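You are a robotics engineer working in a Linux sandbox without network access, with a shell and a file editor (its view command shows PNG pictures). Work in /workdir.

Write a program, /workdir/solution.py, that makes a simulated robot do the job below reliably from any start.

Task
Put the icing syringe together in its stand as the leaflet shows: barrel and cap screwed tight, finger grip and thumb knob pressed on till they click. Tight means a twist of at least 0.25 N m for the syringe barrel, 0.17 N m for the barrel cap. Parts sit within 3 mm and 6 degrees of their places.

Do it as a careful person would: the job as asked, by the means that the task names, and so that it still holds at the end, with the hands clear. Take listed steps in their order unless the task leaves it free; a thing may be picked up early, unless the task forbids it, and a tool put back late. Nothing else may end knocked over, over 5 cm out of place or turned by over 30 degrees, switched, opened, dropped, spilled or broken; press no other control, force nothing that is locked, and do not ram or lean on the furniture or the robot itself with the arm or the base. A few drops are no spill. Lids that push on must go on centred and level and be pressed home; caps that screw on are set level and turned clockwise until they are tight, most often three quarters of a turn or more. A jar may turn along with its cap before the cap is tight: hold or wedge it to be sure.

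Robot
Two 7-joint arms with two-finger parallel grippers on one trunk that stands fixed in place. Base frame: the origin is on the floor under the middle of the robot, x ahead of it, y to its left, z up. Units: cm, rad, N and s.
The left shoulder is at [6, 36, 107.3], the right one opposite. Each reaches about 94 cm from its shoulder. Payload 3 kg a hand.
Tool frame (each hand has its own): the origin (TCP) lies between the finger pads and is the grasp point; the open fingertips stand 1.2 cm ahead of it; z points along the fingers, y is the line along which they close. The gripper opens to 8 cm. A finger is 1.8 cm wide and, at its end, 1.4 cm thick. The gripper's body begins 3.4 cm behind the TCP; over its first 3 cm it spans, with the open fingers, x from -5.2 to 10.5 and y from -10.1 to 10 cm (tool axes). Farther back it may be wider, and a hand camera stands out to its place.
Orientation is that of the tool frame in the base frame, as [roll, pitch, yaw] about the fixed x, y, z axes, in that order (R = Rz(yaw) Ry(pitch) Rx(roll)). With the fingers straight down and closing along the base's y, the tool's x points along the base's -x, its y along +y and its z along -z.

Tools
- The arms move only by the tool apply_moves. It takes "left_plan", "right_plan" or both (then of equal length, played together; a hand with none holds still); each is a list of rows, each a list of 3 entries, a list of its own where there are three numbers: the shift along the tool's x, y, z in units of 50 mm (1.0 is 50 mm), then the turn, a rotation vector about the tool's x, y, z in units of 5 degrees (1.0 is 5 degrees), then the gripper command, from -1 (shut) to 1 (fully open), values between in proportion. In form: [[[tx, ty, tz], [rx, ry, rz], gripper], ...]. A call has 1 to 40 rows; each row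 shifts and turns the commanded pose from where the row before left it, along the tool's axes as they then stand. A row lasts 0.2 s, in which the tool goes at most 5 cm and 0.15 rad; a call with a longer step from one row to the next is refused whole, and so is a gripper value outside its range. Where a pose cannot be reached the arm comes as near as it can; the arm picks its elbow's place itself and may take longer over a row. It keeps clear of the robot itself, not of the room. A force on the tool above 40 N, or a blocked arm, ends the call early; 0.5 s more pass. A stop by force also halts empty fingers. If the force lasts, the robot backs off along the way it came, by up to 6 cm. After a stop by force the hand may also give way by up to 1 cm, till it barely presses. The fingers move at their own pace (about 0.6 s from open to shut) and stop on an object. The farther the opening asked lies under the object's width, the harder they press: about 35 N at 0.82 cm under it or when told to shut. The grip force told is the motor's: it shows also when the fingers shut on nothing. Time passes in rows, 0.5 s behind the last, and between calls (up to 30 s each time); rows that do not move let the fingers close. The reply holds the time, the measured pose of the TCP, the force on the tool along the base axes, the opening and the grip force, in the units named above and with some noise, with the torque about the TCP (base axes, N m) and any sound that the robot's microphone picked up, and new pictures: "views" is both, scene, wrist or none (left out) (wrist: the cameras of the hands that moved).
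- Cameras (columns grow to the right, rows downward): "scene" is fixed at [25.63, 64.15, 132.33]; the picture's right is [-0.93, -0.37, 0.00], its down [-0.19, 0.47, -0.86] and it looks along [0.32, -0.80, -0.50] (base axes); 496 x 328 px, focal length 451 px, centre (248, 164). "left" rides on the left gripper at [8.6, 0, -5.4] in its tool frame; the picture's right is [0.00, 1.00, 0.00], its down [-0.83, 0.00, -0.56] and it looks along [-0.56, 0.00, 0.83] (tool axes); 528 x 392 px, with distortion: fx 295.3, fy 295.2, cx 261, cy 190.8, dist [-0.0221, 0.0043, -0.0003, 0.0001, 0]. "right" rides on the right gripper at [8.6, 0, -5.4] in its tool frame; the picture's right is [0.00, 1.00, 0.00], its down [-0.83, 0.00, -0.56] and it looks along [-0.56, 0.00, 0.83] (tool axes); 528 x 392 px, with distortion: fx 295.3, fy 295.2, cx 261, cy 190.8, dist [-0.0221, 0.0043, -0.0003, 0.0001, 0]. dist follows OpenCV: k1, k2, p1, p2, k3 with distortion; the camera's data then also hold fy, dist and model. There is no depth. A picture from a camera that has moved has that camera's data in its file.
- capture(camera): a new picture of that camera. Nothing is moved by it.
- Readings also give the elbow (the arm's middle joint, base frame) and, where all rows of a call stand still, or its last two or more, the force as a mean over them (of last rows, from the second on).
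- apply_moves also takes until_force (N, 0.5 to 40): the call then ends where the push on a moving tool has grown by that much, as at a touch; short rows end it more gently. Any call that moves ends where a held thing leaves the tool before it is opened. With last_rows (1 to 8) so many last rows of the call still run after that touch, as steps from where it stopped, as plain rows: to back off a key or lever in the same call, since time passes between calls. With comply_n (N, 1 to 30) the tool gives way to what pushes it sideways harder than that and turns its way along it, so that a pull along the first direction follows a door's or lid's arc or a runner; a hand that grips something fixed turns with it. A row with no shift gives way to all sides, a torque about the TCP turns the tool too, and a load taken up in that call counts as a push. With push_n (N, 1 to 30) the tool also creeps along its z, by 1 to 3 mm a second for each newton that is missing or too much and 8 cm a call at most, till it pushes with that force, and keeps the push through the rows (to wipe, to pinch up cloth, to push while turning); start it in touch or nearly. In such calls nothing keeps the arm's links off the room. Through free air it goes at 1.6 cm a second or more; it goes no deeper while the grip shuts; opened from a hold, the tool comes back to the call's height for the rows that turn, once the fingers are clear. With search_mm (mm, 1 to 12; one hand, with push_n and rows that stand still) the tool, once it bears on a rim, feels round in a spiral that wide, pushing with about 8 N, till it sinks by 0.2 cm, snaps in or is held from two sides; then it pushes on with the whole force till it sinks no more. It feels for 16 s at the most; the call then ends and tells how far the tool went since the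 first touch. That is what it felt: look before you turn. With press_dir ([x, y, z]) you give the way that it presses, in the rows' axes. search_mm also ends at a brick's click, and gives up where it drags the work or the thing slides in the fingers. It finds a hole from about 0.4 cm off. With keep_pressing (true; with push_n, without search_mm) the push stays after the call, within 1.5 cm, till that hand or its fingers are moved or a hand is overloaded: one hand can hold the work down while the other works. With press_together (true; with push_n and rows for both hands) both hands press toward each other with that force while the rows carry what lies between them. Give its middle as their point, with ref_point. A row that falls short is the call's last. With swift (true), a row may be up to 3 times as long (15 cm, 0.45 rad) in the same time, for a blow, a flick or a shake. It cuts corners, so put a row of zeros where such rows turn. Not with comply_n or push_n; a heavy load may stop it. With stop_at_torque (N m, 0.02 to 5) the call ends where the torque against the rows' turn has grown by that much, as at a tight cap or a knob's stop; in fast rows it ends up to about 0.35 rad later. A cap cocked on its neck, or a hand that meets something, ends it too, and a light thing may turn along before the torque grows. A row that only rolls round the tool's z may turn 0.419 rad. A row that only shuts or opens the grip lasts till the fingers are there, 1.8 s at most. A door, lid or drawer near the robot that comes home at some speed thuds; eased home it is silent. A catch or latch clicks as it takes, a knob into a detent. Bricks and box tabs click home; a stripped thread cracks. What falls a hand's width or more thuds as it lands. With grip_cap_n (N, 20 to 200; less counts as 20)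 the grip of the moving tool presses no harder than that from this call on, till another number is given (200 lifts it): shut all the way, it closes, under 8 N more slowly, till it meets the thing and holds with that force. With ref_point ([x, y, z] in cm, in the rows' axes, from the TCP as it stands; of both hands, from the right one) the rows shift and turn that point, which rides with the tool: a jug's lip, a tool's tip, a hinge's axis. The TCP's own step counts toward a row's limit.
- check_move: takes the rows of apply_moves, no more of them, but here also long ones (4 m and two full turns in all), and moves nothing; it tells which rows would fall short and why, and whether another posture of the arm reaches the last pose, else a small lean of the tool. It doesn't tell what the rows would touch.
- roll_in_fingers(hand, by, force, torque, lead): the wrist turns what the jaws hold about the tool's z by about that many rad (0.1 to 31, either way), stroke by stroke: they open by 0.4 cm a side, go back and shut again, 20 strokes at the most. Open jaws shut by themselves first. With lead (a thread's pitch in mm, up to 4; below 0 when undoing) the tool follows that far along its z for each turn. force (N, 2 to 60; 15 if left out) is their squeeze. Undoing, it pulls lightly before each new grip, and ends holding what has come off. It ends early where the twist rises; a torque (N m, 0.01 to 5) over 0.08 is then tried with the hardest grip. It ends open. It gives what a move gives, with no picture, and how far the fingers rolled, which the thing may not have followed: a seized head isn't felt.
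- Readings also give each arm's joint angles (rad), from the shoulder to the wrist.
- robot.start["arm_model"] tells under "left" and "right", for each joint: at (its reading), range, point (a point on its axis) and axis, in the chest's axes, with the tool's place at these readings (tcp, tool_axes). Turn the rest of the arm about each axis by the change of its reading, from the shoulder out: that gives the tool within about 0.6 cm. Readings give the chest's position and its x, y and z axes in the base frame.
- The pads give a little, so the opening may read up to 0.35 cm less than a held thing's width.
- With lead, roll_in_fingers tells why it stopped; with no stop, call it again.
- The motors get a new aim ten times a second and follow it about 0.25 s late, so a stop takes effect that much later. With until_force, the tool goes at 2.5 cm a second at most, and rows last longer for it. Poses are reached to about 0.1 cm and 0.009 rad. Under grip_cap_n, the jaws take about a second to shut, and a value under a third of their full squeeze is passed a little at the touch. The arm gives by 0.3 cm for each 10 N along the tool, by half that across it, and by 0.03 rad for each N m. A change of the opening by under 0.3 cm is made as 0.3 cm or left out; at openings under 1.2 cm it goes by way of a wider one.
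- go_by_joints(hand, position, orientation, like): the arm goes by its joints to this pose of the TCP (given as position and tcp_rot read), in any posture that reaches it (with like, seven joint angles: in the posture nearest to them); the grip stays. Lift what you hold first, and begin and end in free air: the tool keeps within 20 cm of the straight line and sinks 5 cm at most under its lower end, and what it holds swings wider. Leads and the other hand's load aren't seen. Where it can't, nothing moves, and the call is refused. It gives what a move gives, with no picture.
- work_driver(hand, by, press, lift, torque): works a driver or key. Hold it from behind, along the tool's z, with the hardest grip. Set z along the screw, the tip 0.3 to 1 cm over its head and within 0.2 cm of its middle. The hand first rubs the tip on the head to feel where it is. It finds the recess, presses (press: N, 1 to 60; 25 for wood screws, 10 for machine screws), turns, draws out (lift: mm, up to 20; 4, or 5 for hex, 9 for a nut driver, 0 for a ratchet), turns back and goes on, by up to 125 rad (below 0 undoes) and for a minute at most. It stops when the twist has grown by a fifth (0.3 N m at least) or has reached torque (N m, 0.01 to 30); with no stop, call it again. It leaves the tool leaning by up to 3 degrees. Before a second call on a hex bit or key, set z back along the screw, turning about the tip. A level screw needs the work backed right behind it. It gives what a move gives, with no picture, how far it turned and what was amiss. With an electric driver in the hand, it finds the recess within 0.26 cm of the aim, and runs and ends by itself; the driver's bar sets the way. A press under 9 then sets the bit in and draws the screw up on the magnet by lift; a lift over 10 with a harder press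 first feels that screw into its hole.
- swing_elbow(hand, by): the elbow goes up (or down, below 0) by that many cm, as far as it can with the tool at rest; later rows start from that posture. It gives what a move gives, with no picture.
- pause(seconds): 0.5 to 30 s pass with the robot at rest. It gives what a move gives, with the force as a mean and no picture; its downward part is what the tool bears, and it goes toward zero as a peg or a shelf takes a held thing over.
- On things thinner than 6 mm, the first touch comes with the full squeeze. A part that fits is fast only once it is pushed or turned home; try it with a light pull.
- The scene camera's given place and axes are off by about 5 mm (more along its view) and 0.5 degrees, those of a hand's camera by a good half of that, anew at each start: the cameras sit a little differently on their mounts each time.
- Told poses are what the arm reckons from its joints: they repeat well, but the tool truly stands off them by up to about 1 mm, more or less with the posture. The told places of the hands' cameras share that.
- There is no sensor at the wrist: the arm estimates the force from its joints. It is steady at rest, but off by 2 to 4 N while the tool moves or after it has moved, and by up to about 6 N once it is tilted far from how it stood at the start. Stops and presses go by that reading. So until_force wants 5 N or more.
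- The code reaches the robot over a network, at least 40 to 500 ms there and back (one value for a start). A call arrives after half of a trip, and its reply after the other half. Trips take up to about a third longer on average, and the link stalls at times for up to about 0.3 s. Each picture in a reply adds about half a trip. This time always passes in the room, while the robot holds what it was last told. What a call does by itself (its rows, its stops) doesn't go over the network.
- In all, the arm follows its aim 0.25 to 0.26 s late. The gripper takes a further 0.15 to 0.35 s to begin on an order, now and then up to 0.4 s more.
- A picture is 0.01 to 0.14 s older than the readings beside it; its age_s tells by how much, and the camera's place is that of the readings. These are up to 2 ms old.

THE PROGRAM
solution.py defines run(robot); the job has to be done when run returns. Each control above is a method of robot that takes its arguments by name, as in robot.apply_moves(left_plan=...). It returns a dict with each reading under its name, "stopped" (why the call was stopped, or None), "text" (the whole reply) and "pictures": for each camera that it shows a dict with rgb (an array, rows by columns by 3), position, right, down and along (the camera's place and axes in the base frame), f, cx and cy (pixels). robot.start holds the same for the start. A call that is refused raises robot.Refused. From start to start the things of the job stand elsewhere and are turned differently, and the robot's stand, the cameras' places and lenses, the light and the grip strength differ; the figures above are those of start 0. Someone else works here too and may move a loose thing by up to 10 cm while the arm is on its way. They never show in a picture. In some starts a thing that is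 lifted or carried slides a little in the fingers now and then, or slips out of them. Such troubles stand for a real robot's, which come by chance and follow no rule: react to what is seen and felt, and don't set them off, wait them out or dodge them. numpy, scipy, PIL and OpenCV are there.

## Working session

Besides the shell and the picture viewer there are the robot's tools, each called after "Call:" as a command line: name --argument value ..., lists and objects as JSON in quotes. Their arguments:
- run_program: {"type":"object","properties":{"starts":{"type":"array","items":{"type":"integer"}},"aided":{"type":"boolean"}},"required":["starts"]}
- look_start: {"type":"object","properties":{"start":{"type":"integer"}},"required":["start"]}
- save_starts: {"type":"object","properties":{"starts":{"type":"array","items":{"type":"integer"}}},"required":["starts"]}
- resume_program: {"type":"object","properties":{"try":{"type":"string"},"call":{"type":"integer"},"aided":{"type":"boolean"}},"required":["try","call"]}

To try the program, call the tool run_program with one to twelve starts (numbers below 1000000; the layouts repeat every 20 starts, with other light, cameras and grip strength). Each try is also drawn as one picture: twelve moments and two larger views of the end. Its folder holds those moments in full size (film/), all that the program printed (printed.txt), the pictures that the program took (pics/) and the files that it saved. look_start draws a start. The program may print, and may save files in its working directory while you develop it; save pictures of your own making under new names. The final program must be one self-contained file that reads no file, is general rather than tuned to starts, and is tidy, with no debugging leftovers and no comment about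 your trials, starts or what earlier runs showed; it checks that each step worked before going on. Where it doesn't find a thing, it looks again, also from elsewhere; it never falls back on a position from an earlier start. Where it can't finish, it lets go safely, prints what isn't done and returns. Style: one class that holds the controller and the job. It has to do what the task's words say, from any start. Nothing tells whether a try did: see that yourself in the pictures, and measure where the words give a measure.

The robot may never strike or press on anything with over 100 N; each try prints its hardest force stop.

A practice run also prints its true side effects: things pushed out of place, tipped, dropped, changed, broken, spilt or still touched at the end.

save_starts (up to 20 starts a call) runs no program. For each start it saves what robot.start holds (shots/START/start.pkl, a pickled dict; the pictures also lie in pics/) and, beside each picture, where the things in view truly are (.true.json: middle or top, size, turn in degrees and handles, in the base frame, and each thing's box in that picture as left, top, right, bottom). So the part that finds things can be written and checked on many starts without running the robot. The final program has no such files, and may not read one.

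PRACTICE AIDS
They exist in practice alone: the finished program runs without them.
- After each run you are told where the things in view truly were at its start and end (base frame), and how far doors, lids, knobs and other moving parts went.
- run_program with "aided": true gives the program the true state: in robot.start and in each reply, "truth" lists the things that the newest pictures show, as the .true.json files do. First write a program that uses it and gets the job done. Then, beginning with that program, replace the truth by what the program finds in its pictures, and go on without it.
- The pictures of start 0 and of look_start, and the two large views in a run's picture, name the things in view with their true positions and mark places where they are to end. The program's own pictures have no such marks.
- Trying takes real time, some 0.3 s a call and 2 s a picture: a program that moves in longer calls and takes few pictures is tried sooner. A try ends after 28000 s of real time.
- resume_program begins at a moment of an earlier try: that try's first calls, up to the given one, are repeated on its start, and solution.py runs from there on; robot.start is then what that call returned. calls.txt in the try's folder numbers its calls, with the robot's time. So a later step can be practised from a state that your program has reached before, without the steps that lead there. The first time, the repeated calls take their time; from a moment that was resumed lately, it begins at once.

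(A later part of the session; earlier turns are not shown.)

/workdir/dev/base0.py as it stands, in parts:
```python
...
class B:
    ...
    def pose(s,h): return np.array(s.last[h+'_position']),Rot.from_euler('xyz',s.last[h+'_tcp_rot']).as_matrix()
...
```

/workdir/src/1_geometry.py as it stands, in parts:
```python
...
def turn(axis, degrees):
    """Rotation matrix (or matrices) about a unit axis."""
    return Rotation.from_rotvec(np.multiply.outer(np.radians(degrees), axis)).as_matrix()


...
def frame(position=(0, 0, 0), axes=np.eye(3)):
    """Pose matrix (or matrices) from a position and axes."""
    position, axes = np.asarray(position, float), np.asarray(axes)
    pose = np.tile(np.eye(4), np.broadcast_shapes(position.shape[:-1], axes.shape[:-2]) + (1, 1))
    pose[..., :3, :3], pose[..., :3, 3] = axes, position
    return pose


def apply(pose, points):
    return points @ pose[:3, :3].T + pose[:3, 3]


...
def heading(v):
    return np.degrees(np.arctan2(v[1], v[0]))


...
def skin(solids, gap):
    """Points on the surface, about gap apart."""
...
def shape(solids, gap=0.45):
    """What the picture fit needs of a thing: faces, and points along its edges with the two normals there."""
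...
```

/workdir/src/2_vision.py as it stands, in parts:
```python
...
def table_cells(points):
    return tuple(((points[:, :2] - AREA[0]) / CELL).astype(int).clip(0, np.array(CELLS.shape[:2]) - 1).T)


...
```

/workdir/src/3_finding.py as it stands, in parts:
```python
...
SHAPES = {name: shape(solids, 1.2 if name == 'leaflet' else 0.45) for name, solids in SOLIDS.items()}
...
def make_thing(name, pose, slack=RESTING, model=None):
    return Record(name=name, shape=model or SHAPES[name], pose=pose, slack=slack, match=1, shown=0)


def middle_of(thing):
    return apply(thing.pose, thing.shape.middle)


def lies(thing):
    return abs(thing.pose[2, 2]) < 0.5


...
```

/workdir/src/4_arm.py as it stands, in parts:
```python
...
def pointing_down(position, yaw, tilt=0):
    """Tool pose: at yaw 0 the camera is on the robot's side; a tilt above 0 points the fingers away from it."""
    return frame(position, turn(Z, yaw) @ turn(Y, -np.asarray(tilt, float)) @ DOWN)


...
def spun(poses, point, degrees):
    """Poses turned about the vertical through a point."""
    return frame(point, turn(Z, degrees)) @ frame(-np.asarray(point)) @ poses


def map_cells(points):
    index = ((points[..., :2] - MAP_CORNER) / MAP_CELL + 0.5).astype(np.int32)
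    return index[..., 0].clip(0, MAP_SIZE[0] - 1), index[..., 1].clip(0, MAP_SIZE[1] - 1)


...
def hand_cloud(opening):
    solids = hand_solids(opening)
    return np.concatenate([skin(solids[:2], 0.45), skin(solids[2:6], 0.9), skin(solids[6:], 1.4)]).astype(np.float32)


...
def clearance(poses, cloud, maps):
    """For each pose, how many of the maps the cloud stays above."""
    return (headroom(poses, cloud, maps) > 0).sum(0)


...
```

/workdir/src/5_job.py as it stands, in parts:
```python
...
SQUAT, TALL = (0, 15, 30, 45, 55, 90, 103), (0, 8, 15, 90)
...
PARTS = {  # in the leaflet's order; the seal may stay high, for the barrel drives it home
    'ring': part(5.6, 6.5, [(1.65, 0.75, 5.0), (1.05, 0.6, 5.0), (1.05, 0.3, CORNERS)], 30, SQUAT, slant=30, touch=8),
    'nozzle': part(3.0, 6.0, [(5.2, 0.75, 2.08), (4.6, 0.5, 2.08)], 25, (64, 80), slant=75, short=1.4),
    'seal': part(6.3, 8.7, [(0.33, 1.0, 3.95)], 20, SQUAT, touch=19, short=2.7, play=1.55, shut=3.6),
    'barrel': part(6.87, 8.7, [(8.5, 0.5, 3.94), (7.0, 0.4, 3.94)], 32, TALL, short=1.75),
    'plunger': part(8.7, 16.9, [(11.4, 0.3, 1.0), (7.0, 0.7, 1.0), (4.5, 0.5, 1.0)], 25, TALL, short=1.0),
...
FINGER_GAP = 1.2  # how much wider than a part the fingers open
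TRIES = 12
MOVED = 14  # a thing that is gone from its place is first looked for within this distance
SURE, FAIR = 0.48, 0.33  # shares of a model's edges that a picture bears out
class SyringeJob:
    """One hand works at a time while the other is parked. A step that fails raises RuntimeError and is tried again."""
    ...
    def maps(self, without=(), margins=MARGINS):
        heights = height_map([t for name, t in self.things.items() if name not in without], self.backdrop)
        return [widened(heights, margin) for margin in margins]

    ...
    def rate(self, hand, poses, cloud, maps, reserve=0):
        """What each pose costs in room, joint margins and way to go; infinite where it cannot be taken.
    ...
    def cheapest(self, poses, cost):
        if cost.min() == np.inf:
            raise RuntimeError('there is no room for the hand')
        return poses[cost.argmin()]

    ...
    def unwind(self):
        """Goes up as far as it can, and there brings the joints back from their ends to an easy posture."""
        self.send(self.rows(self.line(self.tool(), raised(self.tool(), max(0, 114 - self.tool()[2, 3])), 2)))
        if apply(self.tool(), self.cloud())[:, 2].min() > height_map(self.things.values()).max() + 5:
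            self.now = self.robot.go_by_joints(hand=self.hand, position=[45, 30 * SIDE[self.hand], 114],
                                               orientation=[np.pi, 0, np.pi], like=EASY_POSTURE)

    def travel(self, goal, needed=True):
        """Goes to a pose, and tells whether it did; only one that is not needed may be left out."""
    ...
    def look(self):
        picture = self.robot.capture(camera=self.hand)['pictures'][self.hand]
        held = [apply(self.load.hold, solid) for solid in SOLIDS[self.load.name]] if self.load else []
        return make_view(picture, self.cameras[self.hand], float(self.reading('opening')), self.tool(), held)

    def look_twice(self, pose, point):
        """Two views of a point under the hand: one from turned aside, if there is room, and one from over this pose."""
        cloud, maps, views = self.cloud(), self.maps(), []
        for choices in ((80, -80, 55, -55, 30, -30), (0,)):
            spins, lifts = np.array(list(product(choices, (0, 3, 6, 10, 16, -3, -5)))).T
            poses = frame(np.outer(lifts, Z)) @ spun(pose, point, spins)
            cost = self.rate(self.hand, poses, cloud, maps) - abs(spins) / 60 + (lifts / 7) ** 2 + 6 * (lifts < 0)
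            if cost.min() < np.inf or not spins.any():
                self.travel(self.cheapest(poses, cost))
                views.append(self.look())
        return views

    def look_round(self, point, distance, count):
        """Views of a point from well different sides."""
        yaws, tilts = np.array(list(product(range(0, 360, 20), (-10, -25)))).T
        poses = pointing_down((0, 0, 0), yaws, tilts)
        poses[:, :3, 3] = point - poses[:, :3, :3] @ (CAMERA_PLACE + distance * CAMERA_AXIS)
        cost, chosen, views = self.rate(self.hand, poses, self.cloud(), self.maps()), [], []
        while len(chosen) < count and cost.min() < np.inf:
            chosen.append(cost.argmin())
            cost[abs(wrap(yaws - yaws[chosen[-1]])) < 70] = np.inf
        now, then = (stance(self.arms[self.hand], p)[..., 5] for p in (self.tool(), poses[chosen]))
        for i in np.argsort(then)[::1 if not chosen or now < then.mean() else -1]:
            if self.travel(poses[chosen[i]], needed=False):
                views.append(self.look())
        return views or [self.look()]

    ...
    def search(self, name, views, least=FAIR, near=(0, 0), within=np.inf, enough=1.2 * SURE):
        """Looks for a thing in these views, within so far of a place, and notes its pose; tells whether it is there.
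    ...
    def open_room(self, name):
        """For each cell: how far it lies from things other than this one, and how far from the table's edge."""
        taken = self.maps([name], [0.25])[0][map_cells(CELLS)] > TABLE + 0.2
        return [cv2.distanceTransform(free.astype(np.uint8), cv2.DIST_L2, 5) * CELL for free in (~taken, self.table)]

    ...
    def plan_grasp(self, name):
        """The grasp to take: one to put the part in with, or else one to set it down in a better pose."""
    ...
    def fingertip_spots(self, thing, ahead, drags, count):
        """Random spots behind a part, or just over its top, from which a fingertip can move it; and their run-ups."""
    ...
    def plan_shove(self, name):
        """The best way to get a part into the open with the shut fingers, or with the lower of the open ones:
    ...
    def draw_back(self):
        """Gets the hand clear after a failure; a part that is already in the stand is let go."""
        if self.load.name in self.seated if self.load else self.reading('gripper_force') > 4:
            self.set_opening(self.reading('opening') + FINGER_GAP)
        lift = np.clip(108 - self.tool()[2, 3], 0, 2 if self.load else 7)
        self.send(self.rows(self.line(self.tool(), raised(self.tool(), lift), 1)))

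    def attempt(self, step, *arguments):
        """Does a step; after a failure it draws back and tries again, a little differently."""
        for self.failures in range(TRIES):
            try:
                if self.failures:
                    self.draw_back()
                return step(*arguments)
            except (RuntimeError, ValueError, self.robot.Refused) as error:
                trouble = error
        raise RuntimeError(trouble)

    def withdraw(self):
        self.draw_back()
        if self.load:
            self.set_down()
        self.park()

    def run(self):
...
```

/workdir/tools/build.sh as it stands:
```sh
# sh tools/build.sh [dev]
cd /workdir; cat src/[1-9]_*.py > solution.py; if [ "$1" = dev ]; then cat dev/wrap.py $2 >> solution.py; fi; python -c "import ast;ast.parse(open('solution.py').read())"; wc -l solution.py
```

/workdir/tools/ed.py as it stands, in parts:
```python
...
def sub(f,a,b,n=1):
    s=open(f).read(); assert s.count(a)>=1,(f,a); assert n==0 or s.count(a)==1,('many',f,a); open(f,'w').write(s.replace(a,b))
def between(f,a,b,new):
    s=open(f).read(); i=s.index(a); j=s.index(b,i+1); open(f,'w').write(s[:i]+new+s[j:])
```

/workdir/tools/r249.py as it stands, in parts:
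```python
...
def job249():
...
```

```bash
cd /workdir && cat > /tmp/e.py <<'E'
exec(open('/workdir/tools/ed.py').read())
between(J,'    def lanes(self, name):','    def fingertip_spots(','''    def lanes(self, name):
        """Shifts that would bring a part into the open, and what each costs; the best first. A tall part needs room to
        fall over, one that lies goes rather along its axis, and a squat one so that it tips onto its bottom."""
        thing, (bare, wide), inland = self.things[name], self.maps([name], [0, 0.75]), self.open_room(name)[1]
        points, middle, axis, lanes = apply(thing.pose, thing.shape.skin[::4]), middle_of(thing), thing.pose[:3, 2], []
        free = points[:, 2] + 0.3 >= bare[map_cells(points)]  # what is already under an overhang does not count
        for bearing, length in product(heading(axis) + np.arange(0, 360, 15), (3, 5, 8, 11)):
            ahead, fall = turn(Z, bearing)[:, 0], 0 if lies(thing) else np.ptp(points[:, 2])
            way = points + np.arange(1, max(length, fall) + 1)[:, None, None] * ahead
            blocked = ((way[..., 2] + 0.3 < bare[map_cells(way)]) & free).mean(1).max()
            if blocked < 0.15 and inland[table_cells(way[-1])].min() > 2:
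                grasps = pointing_down(middle + length * ahead + Z, np.arange(0, 360, 30))
                crowded = 1 - clearance(grasps, hand_cloud(5)[::3], [wide]).mean()
                askew = 1 + ahead @ axis if PARTS[name].tilts is SQUAT else 1 - abs(ahead @ axis)
                lanes.append((length * ahead, 8 * crowded + 20 * blocked + 2 * askew * lies(thing) + 0.1 * length))
        return sorted(lanes, key=lambda lane: lane[1])

''')
E
cat tools/ed.py; grep -n "def lies" -A3 src/*.py; python3 /tmp/e.py; cat > /tmp/t1.py <<'E'
__name__='x'
exec(open('/workdir/tools/r249.py').read())
job,up,down=job249()
for nm,P in (('up',up),('down',down)):
    job.things['nozzle']=make_thing('nozzle',P)
    print(nm,[(round(heading(s)),round(np.linalg.norm(s)),round(c,1)) for s,c in job.lanes('nozzle')][:40])
    for k in range(4):
        t=time.time()
        try:
            p=job.plan_shove('nozzle'); T=P@p.approach; print(p.hand,np.round(p.shift,1),p.drags,p.opening,round(p.cost,1),np.round(T[:3,3],1),np.round(T[:3,2],2),np.round(T[:3,1],2),'%.1fs'%(time.time()-t))
        except RuntimeError as e: print(e,'%.1fs'%(time.time()-t))
E
python3 /tmp/t1.py
```

```text
G,V,F,A,J,W=['/workdir/'+x for x in('src/1_geometry.py','src/2_vision.py','src/3_finding.py','src/4_arm.py','src/5_job.py','dev/wrap.py')]
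def sub(f,a,b,n=1):
    s=open(f).read(); assert s.count(a)>=1,(f,a); assert n==0 or s.count(a)==1,('many',f,a); open(f,'w').write(s.replace(a,b))
def between(f,a,b,new):
    s=open(f).read(); i=s.index(a); j=s.index(b,i+1); open(f,'w').write(s[:i]+new+s[j:])
src/3_finding.py:33:def lies(thing):
src/3_finding.py-34-    return abs(thing.pose[2, 2]) < 0.5
src/3_finding.py-35-
src/3_finding.py-36-
up [(160, 11, np.float64(4.4)), (-170, 8, np.float64(4.8)), (175, 8, np.float64(5.5)), (175, 11, np.float64(5.8)), (-170, 11, np.float64(5.8)), (160, 8, np.float64(6.1)), (145, 11, np.float64(7.1)), (160, 5, np.float64(7.2)), (175, 5, np.float64(7.2)), (145, 8, np.float64(7.5)), (-155, 11, np.float64(7.8)), (-170, 5, np.float64(7.8)), (-155, 8, np.float64(8.1)), (145, 3, np.float64(8.3)), (160, 3, np.float64(8.3)), (175, 3, np.float64(8.3)), (-170, 3, np.float64(8.3)), (-155, 3, np.float64(8.3)), (55, 3, np.float64(8.3)), (70, 3, np.float64(8.3)), (85, 3, np.float64(8.3)), (100, 3, np.float64(8.3)), (115, 3, np.float64(8.3)), (130, 3, np.float64(8.3)), (145, 5, np.float64(8.5)), (-155, 5, np.float64(8.5)), (55, 5, np.float64(8.5)), (70, 5, np.float64(8.5)), (85, 5, np.float64(8.5)), (100, 5, np.float64(8.5)), (115, 5, np.float64(8.5)), (130, 5, np.float64(8.5)), (130, 8, np.float64(8.8)), (130, 11, np.float64(9.1)), (-140, 3, np.float64(9.9)), (115, 8, np.float64(9.9)), (-140, 5, np.float64(10.1)), (70, 8, np.float64(10.5)), (-140, 11, np.float64(10.7)), (-140, 8, np.float64(11.0))]
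left [-10.3   3.8   0. ] True 0 11.8 [70.4 23.  82. ] [ 0.49 -0.06 -0.87] [-0.86  0.11 -0.5 ] 0.6s
left [-10.3   3.8   0. ] True 8 11.3 [66.3 22.8 81.8] [-0.01 -0.2  -0.98] [ 0.99  0.15 -0.04] 0.6s
left [-10.3   3.8   0. ] True 8 11.3 [65.  22.  82.1] [-0.13  0.14 -0.98] [ 0.97  0.2  -0.11] 0.5s
left [-10.3   3.8   0. ] True 8 11.2 [65.2 22.1 81.6] [-0.   -0.13 -0.99] [ 1.    0.03 -0.01] 0.4s
down [(164, 8, np.float64(7.0)), (134, 11, np.float64(7.3)), (149, 8, np.float64(7.5)), (149, 11, np.float64(8.4)), (59, 3, np.float64(8.5)), (44, 3, np.float64(8.6)), (74, 3, np.float64(8.6)), (59, 5, np.float64(8.7)), (29, 3, np.float64(8.7)), (89, 3, np.float64(8.7)), (44, 5, np.float64(8.8)), (74, 5, np.float64(8.8)), (29, 5, np.float64(8.9)), (89, 5, np.float64(8.9)), (134, 8, np.float64(9.0)), (59, 8, np.float64(9.0)), (14, 3, np.float64(9.0)), (104, 3, np.float64(9.0)), (74, 8, np.float64(9.1)), (104, 5, np.float64(9.2)), (179, 8, np.float64(9.2)), (89, 8, np.float64(9.2)), (164, 11, np.float64(9.3)), (119, 3, np.float64(9.4)), (179, 3, np.float64(9.4)), (104, 8, np.float64(9.5)), (179, 11, np.float64(9.5)), (119, 5, np.float64(9.6)), (179, 5, np.float64(9.6)), (-1, 3, np.float64(9.8)), (134, 3, np.float64(9.8)), (164, 3, np.float64(9.8)), (119, 8, np.float64(9.9)), (134, 5, np.float64(10.0)), (164, 5, np.float64(10.0)), (149, 3, np.float64(10.3)), (119, 11, np.float64(10.4)), (149, 5, np.float64(10.5)), (74, 11, np.float64(10.9)), (104, 11, np.float64(11.6))]
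there is no way to get at the nozzle 1.8s
there is no way to get at the nozzle 1.8s
there is no way to get at the nozzle 1.9s
there is no way to get at the nozzle 2.0s
```

```bash
cd /workdir && cat > /tmp/t1.py <<'E'
__name__='x'
exec(open('/workdir/tools/r249.py').read())
job,up,down=job249()
def lying(x,y,hd):
    R=turn(Z,hd)@turn(Y,63.5); m=SHAPES['nozzle']; c=R@m.middle
    return frame((x-c[0],y-c[1],74-(m.skin@R[2]).min()),R)
for x,y in eval(sys.argv[1]):
  o=''
  for hd in range(110,251,20):
    job.things['nozzle']=make_thing('nozzle',lying(x,y,hd)); t=time.time()
    g=job.plan_grasp('nozzle')
    if g: o+='%d:%s%d%s(%.0f) '%(hd,g.hand[0],g.slant,'R' if g.rest else '',g.cost)
    else:
        try: p=job.plan_shove('nozzle'); o+='%d:SH%s[%d,%.0f] '%(hd,'d' if p.drags else '',heading(p.shift),np.linalg.norm(p.shift))
        except RuntimeError: o+='%d:NONE '%hd
  print(x,y,o,flush=True)
E
(timeout 560 python3 /tmp/t1.py "[(68.5,21.8),(68.5,22.8),(68.5,24)]" > /tmp/o1 &  timeout 560 python3 /tmp/t1.py "[(69.4,21.8),(69.4,22.8),(69.4,24)]" > /tmp/o2; wait); cat /tmp/o1 /tmp/o2
```

```text
68.5 21.8 110:l60(3) 130:l59(4) 150:r16(4) 170:r15(5) 190:SHd[145,11] 210:SHd[150,11] 230:l94R(7) 250:l83R(5) 
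68.5 22.8 110:l60(3) 130:l66(4) 150:r18(5) 170:r15(3) 190:r30(4) 210:l88R(8) 230:l95R(7) 250:l90R(5) 
68.5 24 110:l60(3) 130:l67(3) 150:r15(6) 170:r15(4) 190:r15(5) 210:r26(6) 230:l81R(5) 250:l75(5) 
69.4 21.8 110:l45(5) 130:l56(4) 150:l45(6) 170:r15(5) 190:SHd[145,11] 210:SHd[150,11] 230:l97R(7) 250:l93R(6) 
69.4 22.8 110:l60(3) 130:l57(3) 150:r15(7) 170:r15(5) 190:r30(8) 210:l78R(8) 230:l87R(5) 250:l75(7) 
69.4 24 110:l60(3) 130:l60(6) 150:l67(6) 170:r15(8) 190:r15(7) 210:r13(10) 230:l67(6) 250:l75(5) 
```

```bash
cd /workdir && cat > /tmp/e.py <<'E'
exec(open('/workdir/tools/ed.py').read())
between(J,'    def look_twice(self, pose, point):','    def look_round(','''    def look_twice(self, pose, point):
        """Two views of a point under the hand: one from turned aside, if there is room, and one from over this pose."""
        cloud, maps, stops, views = self.cloud(), self.maps(), [], []
        for choices in ((80, -80, 55, -55, 30, -30), (0,)):
            spins, lifts = np.array(list(product(choices, (0, 3, 6, 10, 16, -3, -5)))).T
            poses = frame(np.outer(lifts, Z)) @ spun(pose, point, spins)
            cost = self.rate(self.hand, poses, cloud, maps) - abs(spins) / 60 + (lifts / 7) ** 2 + 6 * (lifts < 0)
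            if cost.min() < np.inf or not spins.any():
                stops.append(self.cheapest(poses, cost))
        for stop in stops:
            if self.travel(stop, needed=stop is stops[-1]):
                views.append(self.look())
        return views

''')
between(J,'    def attempt(self, step, *arguments):','    def withdraw(','''    def attempt(self, step, *arguments):
        """Does a step; after a failure it draws back and tries again, a little differently.
        A try in which no move could be found is followed by one from another posture."""
        troubles, begun = [], None
        while len(troubles) < TRIES and troubles.count(troubles[-1:] and troubles[-1]) < TRIES / 4:
            self.failures = len(troubles)
            try:
                if troubles:
                    self.unwind() if self.now is begun else self.draw_back()
                begun = self.now
                return step(*arguments)
            except (RuntimeError, ValueError, self.robot.Refused) as error:
                troubles.append(str(error))
        raise RuntimeError(troubles[-1])

''')
between(J,'    def attempt(self, step, *arguments):','    def withdraw(','''    def attempt(self, step, *arguments):
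        """Does a step; after a failure it draws back and tries again, a little differently.
        A try in which no move could be found is followed by one from another posture."""
        troubles, begun = [], None
        for self.failures in range(TRIES):
            try:
                if self.failures:
                    self.unwind() if self.now is begun else self.draw_back()
                begun = self.now
                return step(*arguments)
            except (RuntimeError, ValueError, self.robot.Refused) as error:
                troubles.append(str(error))
            if troubles.count(troubles[-1]) == REPEATS:
                break
        raise RuntimeError(troubles[-1])

''')
sub(J,"TRIES = 12\n","TRIES, REPEATS = 28, 8  # a step is given up after so many failures, or so many of one kind\n")
E
python3 /tmp/e.py; cat dev/wrap.py; cat dev/drop.py
```

```text
# ======== development only: logging ========
import time as _time, pickle as _pickle, traceback as _tb, sys as _sys
_log=open('log.txt','w'); _depth=[0]; _rec=open('replies.pkl','wb')
_NAME={'stand':'syringe stand','ring':'nozzle ring','nozzle':'star nozzle','seal':'silicone seal','barrel':'syringe barrel','plunger':'syringe plunger','cap':'barrel cap','grip':'finger grip','knob':'thumb knob','holder':'nozzle holder'}
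def _p(*a): print(' '*_depth[0]+' '.join(str(x) for x in a),file=_log,flush=True)
def _r(v,n=2): return np.round(np.array(v,float),n).tolist()
class _Robot:
    def __init__(s,r): s.r=r; s.start=r.start; s.Refused=r.Refused; s.truth={}; s.n=0; s.pics=0; s.t=0; s.keep(r.start)
    def keep(s,rep):
        for t in rep.get('truth') or []: s.truth[t['name']]=t
        s.t=rep.get('time',s.t)
        _pickle.dump({k:({c:{a:b for a,b in p.items() if a!='rgb'} for c,p in v.items()} if k=='pictures' else v) for k,v in rep.items()},_rec); _rec.flush()
    def __getattr__(s,name):
        def call(**k):
            s.n+=1
            try: rep=getattr(s.r,name)(**k)
            except s.Refused as e: _p('REFUSED',name,e); _pickle.dump(str(e),_rec); raise
            s.keep(rep)
            if name=='capture': s.pics+=1; _p('#%d picture %d'%(s.n,s.pics))
            elif name=='check_move':
                if 'fall short' in rep['text']: _p('#%d check'%s.n,rep['text'][rep['text'].find('('):][:120].replace('\n',' '))
            elif name=='apply_moves':
                h='left' if 'left_plan' in k else 'right'; o={a:b for a,b in k.items() if 'plan' not in a and a!='press_dir'}
                heard=[l for l in rep['text'].split('\n') if l.startswith('heard') or 'search' in l.lower()]
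                if o or rep['stopped'] or heard: _p('#%d t%.0f'%(s.n,rep['time']),o,rep[h+'_position'],'F',rep[h+'_wrist_force'],'op',rep[h+'_opening'],rep[h+'_gripper_force'],(rep['stopped'] or '').replace('the force on the tool changed by as much as was asked; the commanded pose now li','touch~').split('~')[0][:120],heard or '')
            return rep
        return call
def _desc(job,t):
    o='%s at %s tilt %.1f yaw %.1f m %.2f sh %.2f'%(t.name,_r(middle_of(t)),angle(t.pose[:3,2],Z),heading(t.pose[:3,0]),t.match,t.shown)
    tr=job.robot.truth.get(_NAME.get(t.name))
    if tr: o+=' | true %s t%d y%d'%(tr['centre'],tr['tilt'],tr['yaw'])
    return o
def _wrap(name):
    f=getattr(SyringeJob,name)
    def g(job,*a,**k):
        args=[x for x in a if isinstance(x,(str,int,float))]; t0=_time.process_time()
        loud=name in('survey','mount','pick','insert','set_down','screw_barrel','screw_cap','tighten_cap','find','draw_back','press_with_tips','confirm','reach_over','inspect')
        if loud: _p('>',name,*args,'t%.0f cpu%.0f #%d'%(job.robot.t,t0,job.robot.n),job.hand); _depth[0]+=1
        old=job.load.hold if job.load else None
        try: out=f(job,*a,**k)
        except Exception as e:
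            if not getattr(e,'told',0):
                e.told=1; _p('!!',name,repr(e))
                if not isinstance(e,RuntimeError): _p(_tb.format_exc())
            raise
        finally:
            if loud: _depth[0]-=1
        dt='(%.1fs)'%(_time.process_time()-t0)
        if name in('track','search'): _p(name,out,_desc(job,job.things[a[0]]) if a[0] in job.things else a[0],dt)
        elif name=='unwind': _p('UNWOUND',_r(job.tool()[:3,3]),job.now[job.hand+'_joint angles'])
        elif name in('plan_shove','plan_tipping') and out: _p(name,out.hand,_r(out.shift),'drags',out.drags,'op',out.opening,'cost %.1f'%out.cost,dt)
        elif name=='plan_grasp' and out: _p('plan',out.hand,'kind',out.kind,'slant %.0f'%out.slant,'op %.1f'%out.opening,'cost %.1f'%out.cost,'rest',out.rest,dt)
        elif name=='check_hold':
            d=job.load.hold@np.linalg.inv(old); m=SHAPES[job.load.name].middle
            _p('hold change',_r(apply(job.load.hold,m)-apply(old,m)),_r(np.degrees(log(d[:3,:3])),1),'m0 %.2f max %.2f'%(_last[-20],max(_last[-20:])),_desc(job,make_thing(job.load.name,job.tool()@job.load.hold)))
        elif name=='is_home':
            if a[0].name in job.carried and 'stand' in job.things: _p('is_home',out,_r(difference(a[0],job.seat_pose(a[0].name,0))[0]),_desc(job,a[0]))
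        elif name in('twist','rod_tip','height_over_seat'): _p(name,_r(out),job.turned if name=='twist' else '')
        elif name=='survey':
            for h,c in job.cameras.items(): _p(h,_r(c.mount[:3,3]),_r(np.degrees(log(c.mount[:3,:3]))))
        elif name=='assemble':
            tr=job.robot.truth.get(_NAME[a[0]]); _p('mounted',a[0],tr and (tr['centre'],tr['tilt'],tr['foot_top_z']))
        return out
    setattr(SyringeJob,name,g)
_last=[]; _fit=fit
def fit(things,*a,**k):
    _fit(things,*a,**k); _last.append(things[0].match)
for _n in [n for n in vars(SyringeJob) if n[0]!='_' and callable(getattr(SyringeJob,n))]: _wrap(_n)
_run=run
def run(robot):
    r=_Robot(robot)
    try: _run(r)
    except Exception as e: print('CRASH',repr(e)); _p('CRASH',_tb.format_exc())
    _p('END t%.0f cpu%.0f pics %d'%(r.t,_time.process_time(),r.pics))

# ---- practice only: lets parts go on purpose in one of their first moves
import os as _os,re as _re
_seed=int(_re.search(r'start(\d+)',_os.getcwd())[1]); _rng=np.random.default_rng(_seed)
_todo={n:int(_rng.choice(4,p=(.35,.3,.2,.15))) for n in PARTS if _rng.random()<0.7}; _move=SyringeJob.move
def _m(job,poses):
    n=job.load and job.load.name
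    if n not in _todo or n in job.seated: return _move(job,poses)
    if _todo[n]: _todo[n]-=1; return _move(job,poses)
    del _todo[n]; k=int(_rng.integers(0,max(1,min(len(poses),20)-1))); rows=job.rows(poses[:k+3]); rows+=job.rolls(0,2)
    for r in rows[k:]: r[2]=(job.load.width+.7)/4-1
    _p('DROP',n,k,len(poses),_r(job.tool()[:3,3]),_r(poses[k,:3,3])); job.send(rows); raise RuntimeError('dropped')
SyringeJob.move=_m
```

```bash
cd /workdir && cat > dev/gap.py <<'E'

# ---- practice only: ring and nozzle alone; from start 400 on, an upright nozzle at the back has to be shoved
import os as _os,re as _re
_seed=int(_re.search(r'start(\d+)',_os.getcwd())[1]); _pg=SyringeJob.plan_grasp
def _plan(job,name):
    t=job.things[name]
    if _seed>=400 and name=='nozzle' and not lies(t) and t.pose[0,3]>68: return None
    return _pg(job,name)
SyringeJob.plan_grasp=_plan
def _run(robot):
    job=SyringeJob(robot); job.attempt(job.survey); job.attempt(job.assemble,'ring'); job.attempt(job.assemble,'nozzle'); job.attempt(job.withdraw)
E
sh tools/build.sh dev dev/gap.py; awk 'length>120' src/*.py
```

```text
1881 solution.py
```

Call:
run_program --starts '[248,249,309,329,409,429,449,469]' --aided true

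```text
start 248: the program ran to its end; ended at 195 s after 111 calls; force stops 0; side effects: none; picture: runs/045_start248/film.png
truly, at the start (base frame, cm): syringe stand middle [49.1, -7.8, 77.2], turned 146.0 degrees; nozzle ring middle [41.9, 14.2, 75.1], turned 39.0 degrees; star nozzle middle [54.8, 25.1, 76.8], turned 141.0 degrees; silicone seal middle [52.6, 12.4, 78.4], turned -81.0 degrees; syringe plunger middle [35.8, -22.3, 80.7], turned -4.0 degrees; syringe barrel middle [51.6, -22.7, 76.0], turned 66.0 degrees; barrel cap middle [34.8, -14.9, 75.4], turned -13.0 degrees; finger grip middle [36.3, -0.8, 75.3], turned -75.0 degrees; thumb knob middle [41.9, -27.3, 74.9], turned -121.0 degrees; light switch rocker middle [73.5, -20.0, 124.3], turned to 7.0 degrees (shut -7.0, open 7.0); nozzle holder middle [53.2, 8.8, 76.2], turned -81.0 degrees; syringe leaflet middle [67.3, -3.9, 88.3], turned -90.0 degrees
truly, at the end (base frame, cm): syringe stand middle [49.1, -7.7, 77.2], turned 155.0 degrees; nozzle ring middle [49.1, -7.7, 80.7], turned 37.0 degrees; star nozzle middle [49.1, -7.6, 79.8], turned 146.0 degrees; syringe plunger middle [35.8, -22.3, 80.7], turned -4.0 degrees; syringe barrel middle [51.6, -22.7, 76.0], turned 66.0 degrees; barrel cap middle [34.8, -14.9, 75.4], turned -13.0 degrees; finger grip middle [36.3, -0.8, 75.3], turned -75.0 degrees; thumb knob middle [41.9, -27.3, 74.9], turned -121.0 degrees; bronze bush middle [37.0, 47.5, 74.9], turned -90.0 degrees; centre knob middle [35.5, 70.5, 74.7], turned -90.0 degrees; turntable foot middle [46.5, 60.0, 77.1], turned -90.0 degrees; roller cage middle [44.5, 38.4, 74.9], turned -72.0 degrees; turntable leaflet middle [66.9, 52.5, 88.3], turned -90.0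 degrees; small platter middle [45.0, 81.5, 74.9], turned -90.0 degrees
truly, parts that move: light switch rocker turns from -7 (shut) to 7 (open) degrees: 7 at the start, 7 to 7 on the way, 7 at the end

start 249: the program ran to its end; ended at 216 s after 105 calls; force stops 0; side effects: none; picture: runs/045_start249/film.png
truly, at the start (base frame, cm): syringe stand middle [56.6, -1.1, 77.2], turned -86.0 degrees; nozzle ring middle [41.8, 11.7, 75.1], turned 126.0 degrees; star nozzle middle [70.7, 22.8, 76.8], turned 171.0 degrees; silicone seal middle [52.7, 21.6, 78.4], turned -86.0 degrees; syringe plunger middle [39.2, -26.8, 80.7], turned -50.0 degrees; syringe barrel middle [44.7, -0.9, 76.0], turned 112.0 degrees; barrel cap middle [58.6, -12.6, 75.4], turned -157.0 degrees; finger grip middle [47.0, -20.3, 75.3], turned -14.0 degrees; thumb knob middle [47.2, -9.8, 74.9], turned -176.0 degrees; nozzle holder middle [53.0, 18.0, 76.2], turned -86.0 degrees; syringe leaflet middle [71.9, -3.0, 88.3], turned -90.0 degrees; roller cage middle [49.5, 38.4, 74.9], turned -72.0 degrees; turntable leaflet middle [71.9, 52.5, 88.3], turned -90.0 degrees; bronze bush middle [42.0, 47.5, 74.9], turned -90.0 degrees
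truly, at the end (base frame, cm): syringe stand middle [56.6, -1.1, 77.2], turned -77.0 degrees; nozzle ring middle [56.6, -1.1, 80.7], turned 163.0 degrees; star nozzle middle [56.6, -1.0, 79.8], turned 160.0 degrees; silicone seal middle [52.7, 21.6, 78.4], turned -86.0 degrees; syringe plunger middle [39.2, -26.8, 80.7], turned -50.0 degrees; syringe barrel middle [44.7, -0.9, 76.0], turned 112.0 degrees; barrel cap middle [58.6, -12.6, 75.4], turned -157.0 degrees; finger grip middle [47.0, -20.3, 75.3], turned -14.0 degrees; thumb knob middle [47.2, -9.8, 74.9], turned -176.0 degrees; bronze bush middle [42.0, 47.5, 74.9], turned -90.0 degrees; roller cage middle [49.5, 38.4, 74.9], turned -72.0 degrees; turntable leaflet middle [72.0, 52.6, 88.3], turned -89.0 degrees

start 309: the program ran to its end; ended at 367 s after 167 calls; force stops 0; side effects: none; picture: runs/045_start309/film.png
truly, at the start (base frame, cm): syringe stand middle [56.6, -1.1, 77.2], turned -86.0 degrees; nozzle ring middle [41.8, 11.7, 75.1], turned 126.0 degrees; star nozzle middle [70.7, 22.8, 76.8], turned 171.0 degrees; silicone seal middle [52.7, 21.6, 78.4], turned -86.0 degrees; syringe plunger middle [39.2, -26.8, 80.7], turned -50.0 degrees; syringe barrel middle [44.7, -0.8, 76.0], turned 112.0 degrees; barrel cap middle [58.6, -12.6, 75.4], turned -157.0 degrees; finger grip middle [47.0, -20.3, 75.3], turned -14.0 degrees; thumb knob middle [47.2, -9.8, 74.9], turned -176.0 degrees; nozzle holder middle [53.0, 18.0, 76.2], turned -86.0 degrees; roller cage middle [49.5, 38.4, 74.9], turned -72.0 degrees; turntable leaflet middle [71.8, 52.5, 88.3], turned -90.0 degrees; syringe leaflet middle [71.9, -3.0, 88.3], turned -90.0 degrees
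truly, at the end (base frame, cm): syringe stand middle [56.6, -1.1, 77.2], turned -76.0 degrees; nozzle ring middle [56.6, -1.0, 80.6], turned 164.0 degrees; star nozzle middle [56.5, -1.0, 79.8], turned 157.0 degrees; silicone seal middle [51.0, 22.0, 78.5], turned -81.0 degrees; syringe plunger middle [39.2, -26.8, 80.7], turned -50.0 degrees; syringe barrel middle [44.7, -0.8, 76.0], turned 112.0 degrees; barrel cap middle [58.2, -12.5, 75.4], turned -156.0 degrees; finger grip middle [47.0, -20.3, 75.3], turned -14.0 degrees; thumb knob middle [47.2, -9.8, 74.9], turned -176.0 degrees; centre knob middle [40.5, 70.5, 74.7], turned -90.0 degrees; bronze bush middle [42.0, 47.5, 74.9], turned -90.0 degrees; turntable foot middle [51.5, 60.0, 77.1], turned -90.0 degrees; roller cage middle [49.5, 38.4, 74.9], turned -72.0 degrees; small platter middle [50.0, 81.5, 74.9], turned -90.0 degrees; turntable leaflet middle [72.1, 52.5, 88.3], turned -89.0 degrees

start 329: the program ran to its end; ended at 220 s after 111 calls; force stops 0; side effects: none; picture: runs/045_start329/film.png
truly, at the start (base frame, cm): syringe stand middle [56.6, -1.1, 77.2], turned -86.0 degrees; nozzle ring middle [41.8, 11.7, 75.1], turned 126.0 degrees; star nozzle middle [70.7, 22.8, 76.8], turned 171.0 degrees; silicone seal middle [52.7, 21.6, 78.4], turned -86.0 degrees; syringe plunger middle [39.2, -26.8, 80.7], turned -50.0 degrees; syringe barrel middle [44.7, -0.8, 76.0], turned 112.0 degrees; barrel cap middle [58.6, -12.6, 75.4], turned -157.0 degrees; finger grip middle [47.0, -20.3, 75.3], turned -14.0 degrees; thumb knob middle [47.2, -9.8, 74.9], turned -176.0 degrees; nozzle holder middle [53.0, 18.0, 76.2], turned -86.0 degrees; light switch rocker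 middle [78.5, -20.0, 124.3], turned to 7.0 degrees (shut -7.0, open 7.0); syringe leaflet middle [71.9, -3.0, 88.3], turned -90.0 degrees; roller cage middle [49.5, 38.4, 74.9], turned -72.0 degrees; turntable leaflet middle [71.8, 52.5, 88.3], turned -90.0 degrees
truly, at the end (base frame, cm): syringe stand middle [56.6, -1.1, 77.2], turned -77.0 degrees; nozzle ring middle [56.6, -1.0, 80.7], turned 163.0 degrees; star nozzle middle [56.7, -1.0, 79.8], turned 168.0 degrees; silicone seal middle [52.7, 21.6, 78.4], turned -86.0 degrees; syringe plunger middle [39.2, -26.8, 80.7], turned -50.0 degrees; syringe barrel middle [44.7, -0.8, 76.0], turned 112.0 degrees; barrel cap middle [58.6, -12.6, 75.4], turned -157.0 degrees; finger grip middle [47.0, -20.3, 75.3], turned -14.0 degrees; thumb knob middle [47.2, -9.8, 74.9], turned -176.0 degrees; centre knob middle [40.5, 70.5, 74.7], turned -90.0 degrees; bronze bush middle [42.0, 47.5, 74.9], turned -90.0 degrees; turntable foot middle [51.5, 60.0, 77.1], turned -90.0 degrees; roller cage middle [49.5, 38.4, 74.9], turned -72.0 degrees; small platter middle [50.0, 81.5, 74.9], turned -90.0 degrees; turntable leaflet middle [72.1, 52.6, 88.3], turned -89.0 degrees
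truly, parts that move: light switch rocker turns from -7 (shut) to 7 (open) degrees: 7 at the start, 7 to 7 on the way, 7 at the end

start 409: the program ran to its end; ended at 250 s after 125 calls; force stops 0; side effects: none; picture: runs/045_start409/film.png
truly, at the start (base frame, cm): syringe stand middle [56.6, -1.1, 77.2], turned -86.0 degrees; nozzle ring middle [41.8, 11.7, 75.1], turned 126.0 degrees; star nozzle middle [70.7, 22.8, 76.8], turned 171.0 degrees; silicone seal middle [52.7, 21.6, 78.4], turned -86.0 degrees; syringe plunger middle [39.2, -26.8, 80.7], turned -50.0 degrees; syringe barrel middle [44.7, -0.8, 76.0], turned 112.0 degrees; barrel cap middle [58.6, -12.6, 75.4], turned -157.0 degrees; finger grip middle [47.0, -20.3, 75.3], turned -14.0 degrees; thumb knob middle [47.2, -9.8, 74.9], turned -176.0 degrees; syringe leaflet middle [71.9, -3.0, 88.3], turned -90.0 degrees; nozzle holder middle [53.0, 18.0, 76.2], turned -86.0 degrees; roller cage middle [49.5, 38.4, 74.9], turned -72.0 degrees; turntable leaflet middle [71.8, 52.5, 88.3], turned -90.0 degrees
truly, at the end (base frame, cm): syringe stand middle [56.6, -1.1, 77.2], turned -76.0 degrees; nozzle ring middle [56.6, -1.1, 80.7], turned 166.0 degrees; star nozzle middle [74.0, 19.5, 75.7], turned 53.0 degrees; silicone seal middle [52.7, 21.6, 78.4], turned -86.0 degrees; syringe plunger middle [39.2, -26.8, 80.7], turned -50.0 degrees; syringe barrel middle [44.7, -0.8, 76.0], turned 112.0 degrees; barrel cap middle [58.6, -12.6, 75.4], turned -157.0 degrees; finger grip middle [47.0, -20.3, 75.3], turned -14.0 degrees; thumb knob middle [47.2, -9.8, 74.9], turned -176.0 degrees; roller cage middle [49.5, 38.4, 74.9], turned -72.0 degrees; nozzle holder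 middle [53.0, 18.0, 76.2], turned -86.0 degrees; bronze bush middle [42.0, 47.5, 74.9], turned -90.0 degrees
CRASH RuntimeError('there is no way to get at the nozzle')

start 429: the program ran to its end; ended at 243 s after 125 calls; force stops 0; side effects: none; picture: runs/045_start429/film.png
truly, at the start (base frame, cm): syringe stand middle [56.6, -1.1, 77.2], turned -86.0 degrees; nozzle ring middle [41.8, 11.7, 75.1], turned 126.0 degrees; star nozzle middle [70.7, 22.8, 76.8], turned 171.0 degrees; silicone seal middle [52.7, 21.6, 78.4], turned -86.0 degrees; syringe plunger middle [39.2, -26.8, 80.7], turned -50.0 degrees; syringe barrel middle [44.7, -0.9, 76.0], turned 112.0 degrees; barrel cap middle [58.6, -12.6, 75.4], turned -157.0 degrees; finger grip middle [47.0, -20.3, 75.3], turned -14.0 degrees; thumb knob middle [47.2, -9.8, 74.9], turned -176.0 degrees; syringe leaflet middle [71.9, -3.0, 88.3], turned -90.0 degrees; nozzle holder middle [53.0, 18.0, 76.2], turned -86.0 degrees; roller cage middle [49.5, 38.4, 74.9], turned -72.0 degrees
truly, at the end (base frame, cm): syringe stand middle [56.6, -1.1, 77.2], turned -77.0 degrees; nozzle ring middle [56.6, -1.1, 80.7], turned 165.0 degrees; star nozzle middle [56.5, -1.1, 79.8], turned -142.0 degrees; silicone seal middle [51.8, 21.9, 78.4], turned -81.0 degrees; syringe plunger middle [39.2, -26.8, 80.7], turned -50.0 degrees; syringe barrel middle [44.7, -0.9, 76.0], turned 112.0 degrees; barrel cap middle [58.6, -12.6, 75.4], turned -157.0 degrees; finger grip middle [47.0, -20.3, 75.3], turned -14.0 degrees; thumb knob middle [47.2, -9.8, 74.9], turned -176.0 degrees; roller cage middle [49.5, 38.4, 74.9], turned -72.0 degrees; turntable leaflet middle [71.9, 52.5, 88.3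], turned -90.0 degrees

start 449: the program ran to its end; ended at 370 s after 173 calls; force stops 1, the hardest at 40 N; side effects: none; picture: runs/045_start449/film.png
truly, at the start (base frame, cm): syringe stand middle [56.6, -1.1, 77.2], turned -86.0 degrees; nozzle ring middle [41.8, 11.7, 75.1], turned 126.0 degrees; star nozzle middle [70.7, 22.8, 76.8], turned 171.0 degrees; silicone seal middle [52.7, 21.6, 78.4], turned -86.0 degrees; syringe plunger middle [39.2, -26.8, 80.7], turned -50.0 degrees; syringe barrel middle [44.7, -0.8, 76.0], turned 112.0 degrees; barrel cap middle [58.6, -12.6, 75.4], turned -157.0 degrees; finger grip middle [47.0, -20.3, 75.3], turned -14.0 degrees; thumb knob middle [47.2, -9.8, 74.9], turned -176.0 degrees; nozzle holder middle [53.0, 18.0, 76.2], turned -86.0 degrees; syringe leaflet middle [71.9, -3.0, 88.3], turned -90.0 degrees; roller cage middle [49.5, 38.4, 74.9], turned -72.0 degrees; turntable leaflet middle [71.8, 52.5, 88.3], turned -90.0 degrees
truly, at the end (base frame, cm): syringe stand middle [56.6, -1.1, 77.2], turned -77.0 degrees; nozzle ring middle [56.6, -1.1, 80.7], turned 163.0 degrees; star nozzle middle [56.6, -1.1, 79.8], turned 53.0 degrees; silicone seal middle [50.7, 21.9, 78.5], turned -77.0 degrees; syringe plunger middle [39.2, -26.8, 80.7], turned -50.0 degrees; syringe barrel middle [44.7, -0.8, 76.0], turned 112.0 degrees; barrel cap middle [58.6, -12.6, 75.4], turned -157.0 degrees; finger grip middle [47.0, -20.3, 75.3], turned -14.0 degrees; thumb knob middle [47.2, -9.8, 74.9], turned -176.0 degrees; centre knob middle [40.5, 70.5, 74.7], turned -90.0 degrees; bronze bush middle [42.0, 47.5, 74.9], turned -90.0 degrees; turntable foot middle [51.5, 60.0, 77.1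], turned -90.0 degrees; roller cage middle [49.5, 38.4, 74.9], turned -72.0 degrees; small platter middle [50.0, 81.5, 74.9], turned -90.0 degrees; turntable leaflet middle [71.8, 52.5, 88.3], turned -90.0 degrees

start 469: the program ran to its end; ended at 226 s after 128 calls; force stops 0; side effects: none; picture: runs/045_start469/film.png
truly, at the start (base frame, cm): syringe stand middle [56.6, -1.1, 77.2], turned -86.0 degrees; nozzle ring middle [41.8, 11.7, 75.1], turned 126.0 degrees; star nozzle middle [70.7, 22.8, 76.8], turned 171.0 degrees; silicone seal middle [52.7, 21.6, 78.4], turned -86.0 degrees; syringe plunger middle [39.2, -26.8, 80.7], turned -50.0 degrees; syringe barrel middle [44.7, -0.8, 76.0], turned 112.0 degrees; barrel cap middle [58.6, -12.6, 75.4], turned -157.0 degrees; finger grip middle [47.0, -20.3, 75.3], turned -14.0 degrees; thumb knob middle [47.2, -9.8, 74.9], turned -176.0 degrees; nozzle holder middle [53.0, 18.0, 76.2], turned -86.0 degrees; syringe leaflet middle [71.9, -3.0, 88.3], turned -90.0 degrees; roller cage middle [49.5, 38.4, 74.9], turned -72.0 degrees; turntable leaflet middle [71.8, 52.5, 88.3], turned -90.0 degrees; bronze bush middle [42.0, 47.5, 74.9], turned -90.0 degrees
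truly, at the end (base frame, cm): syringe stand middle [56.6, -1.2, 77.2], turned -76.0 degrees; nozzle ring middle [56.7, -1.2, 80.7], turned 164.0 degrees; star nozzle middle [56.8, -1.3, 79.8], turned 156.0 degrees; silicone seal middle [52.7, 21.6, 78.4], turned -86.0 degrees; syringe plunger middle [39.2, -26.8, 80.7], turned -50.0 degrees; syringe barrel middle [44.7, -0.8, 76.0], turned 112.0 degrees; barrel cap middle [58.6, -12.6, 75.4], turned -157.0 degrees; finger grip middle [47.0, -20.3, 75.3], turned -14.0 degrees; thumb knob middle [47.2, -9.8, 74.9], turned -176.0 degrees; centre knob middle [40.5, 70.5, 74.7], turned -90.0 degrees; bronze bush middle [42.0, 47.5, 74.9], turned -90.0 degrees; turntable foot middle [51.5, 60.0, 77.1], turned -90.0 degrees; roller cage middle [49.5, 38.4, 74.9], turned -72.0 degrees; small platter middle [50.0, 81.5, 74.9], turned -90.0 degrees; turntable leaflet middle [71.8, 52.5, 88.3], turned -90.0 degrees
```

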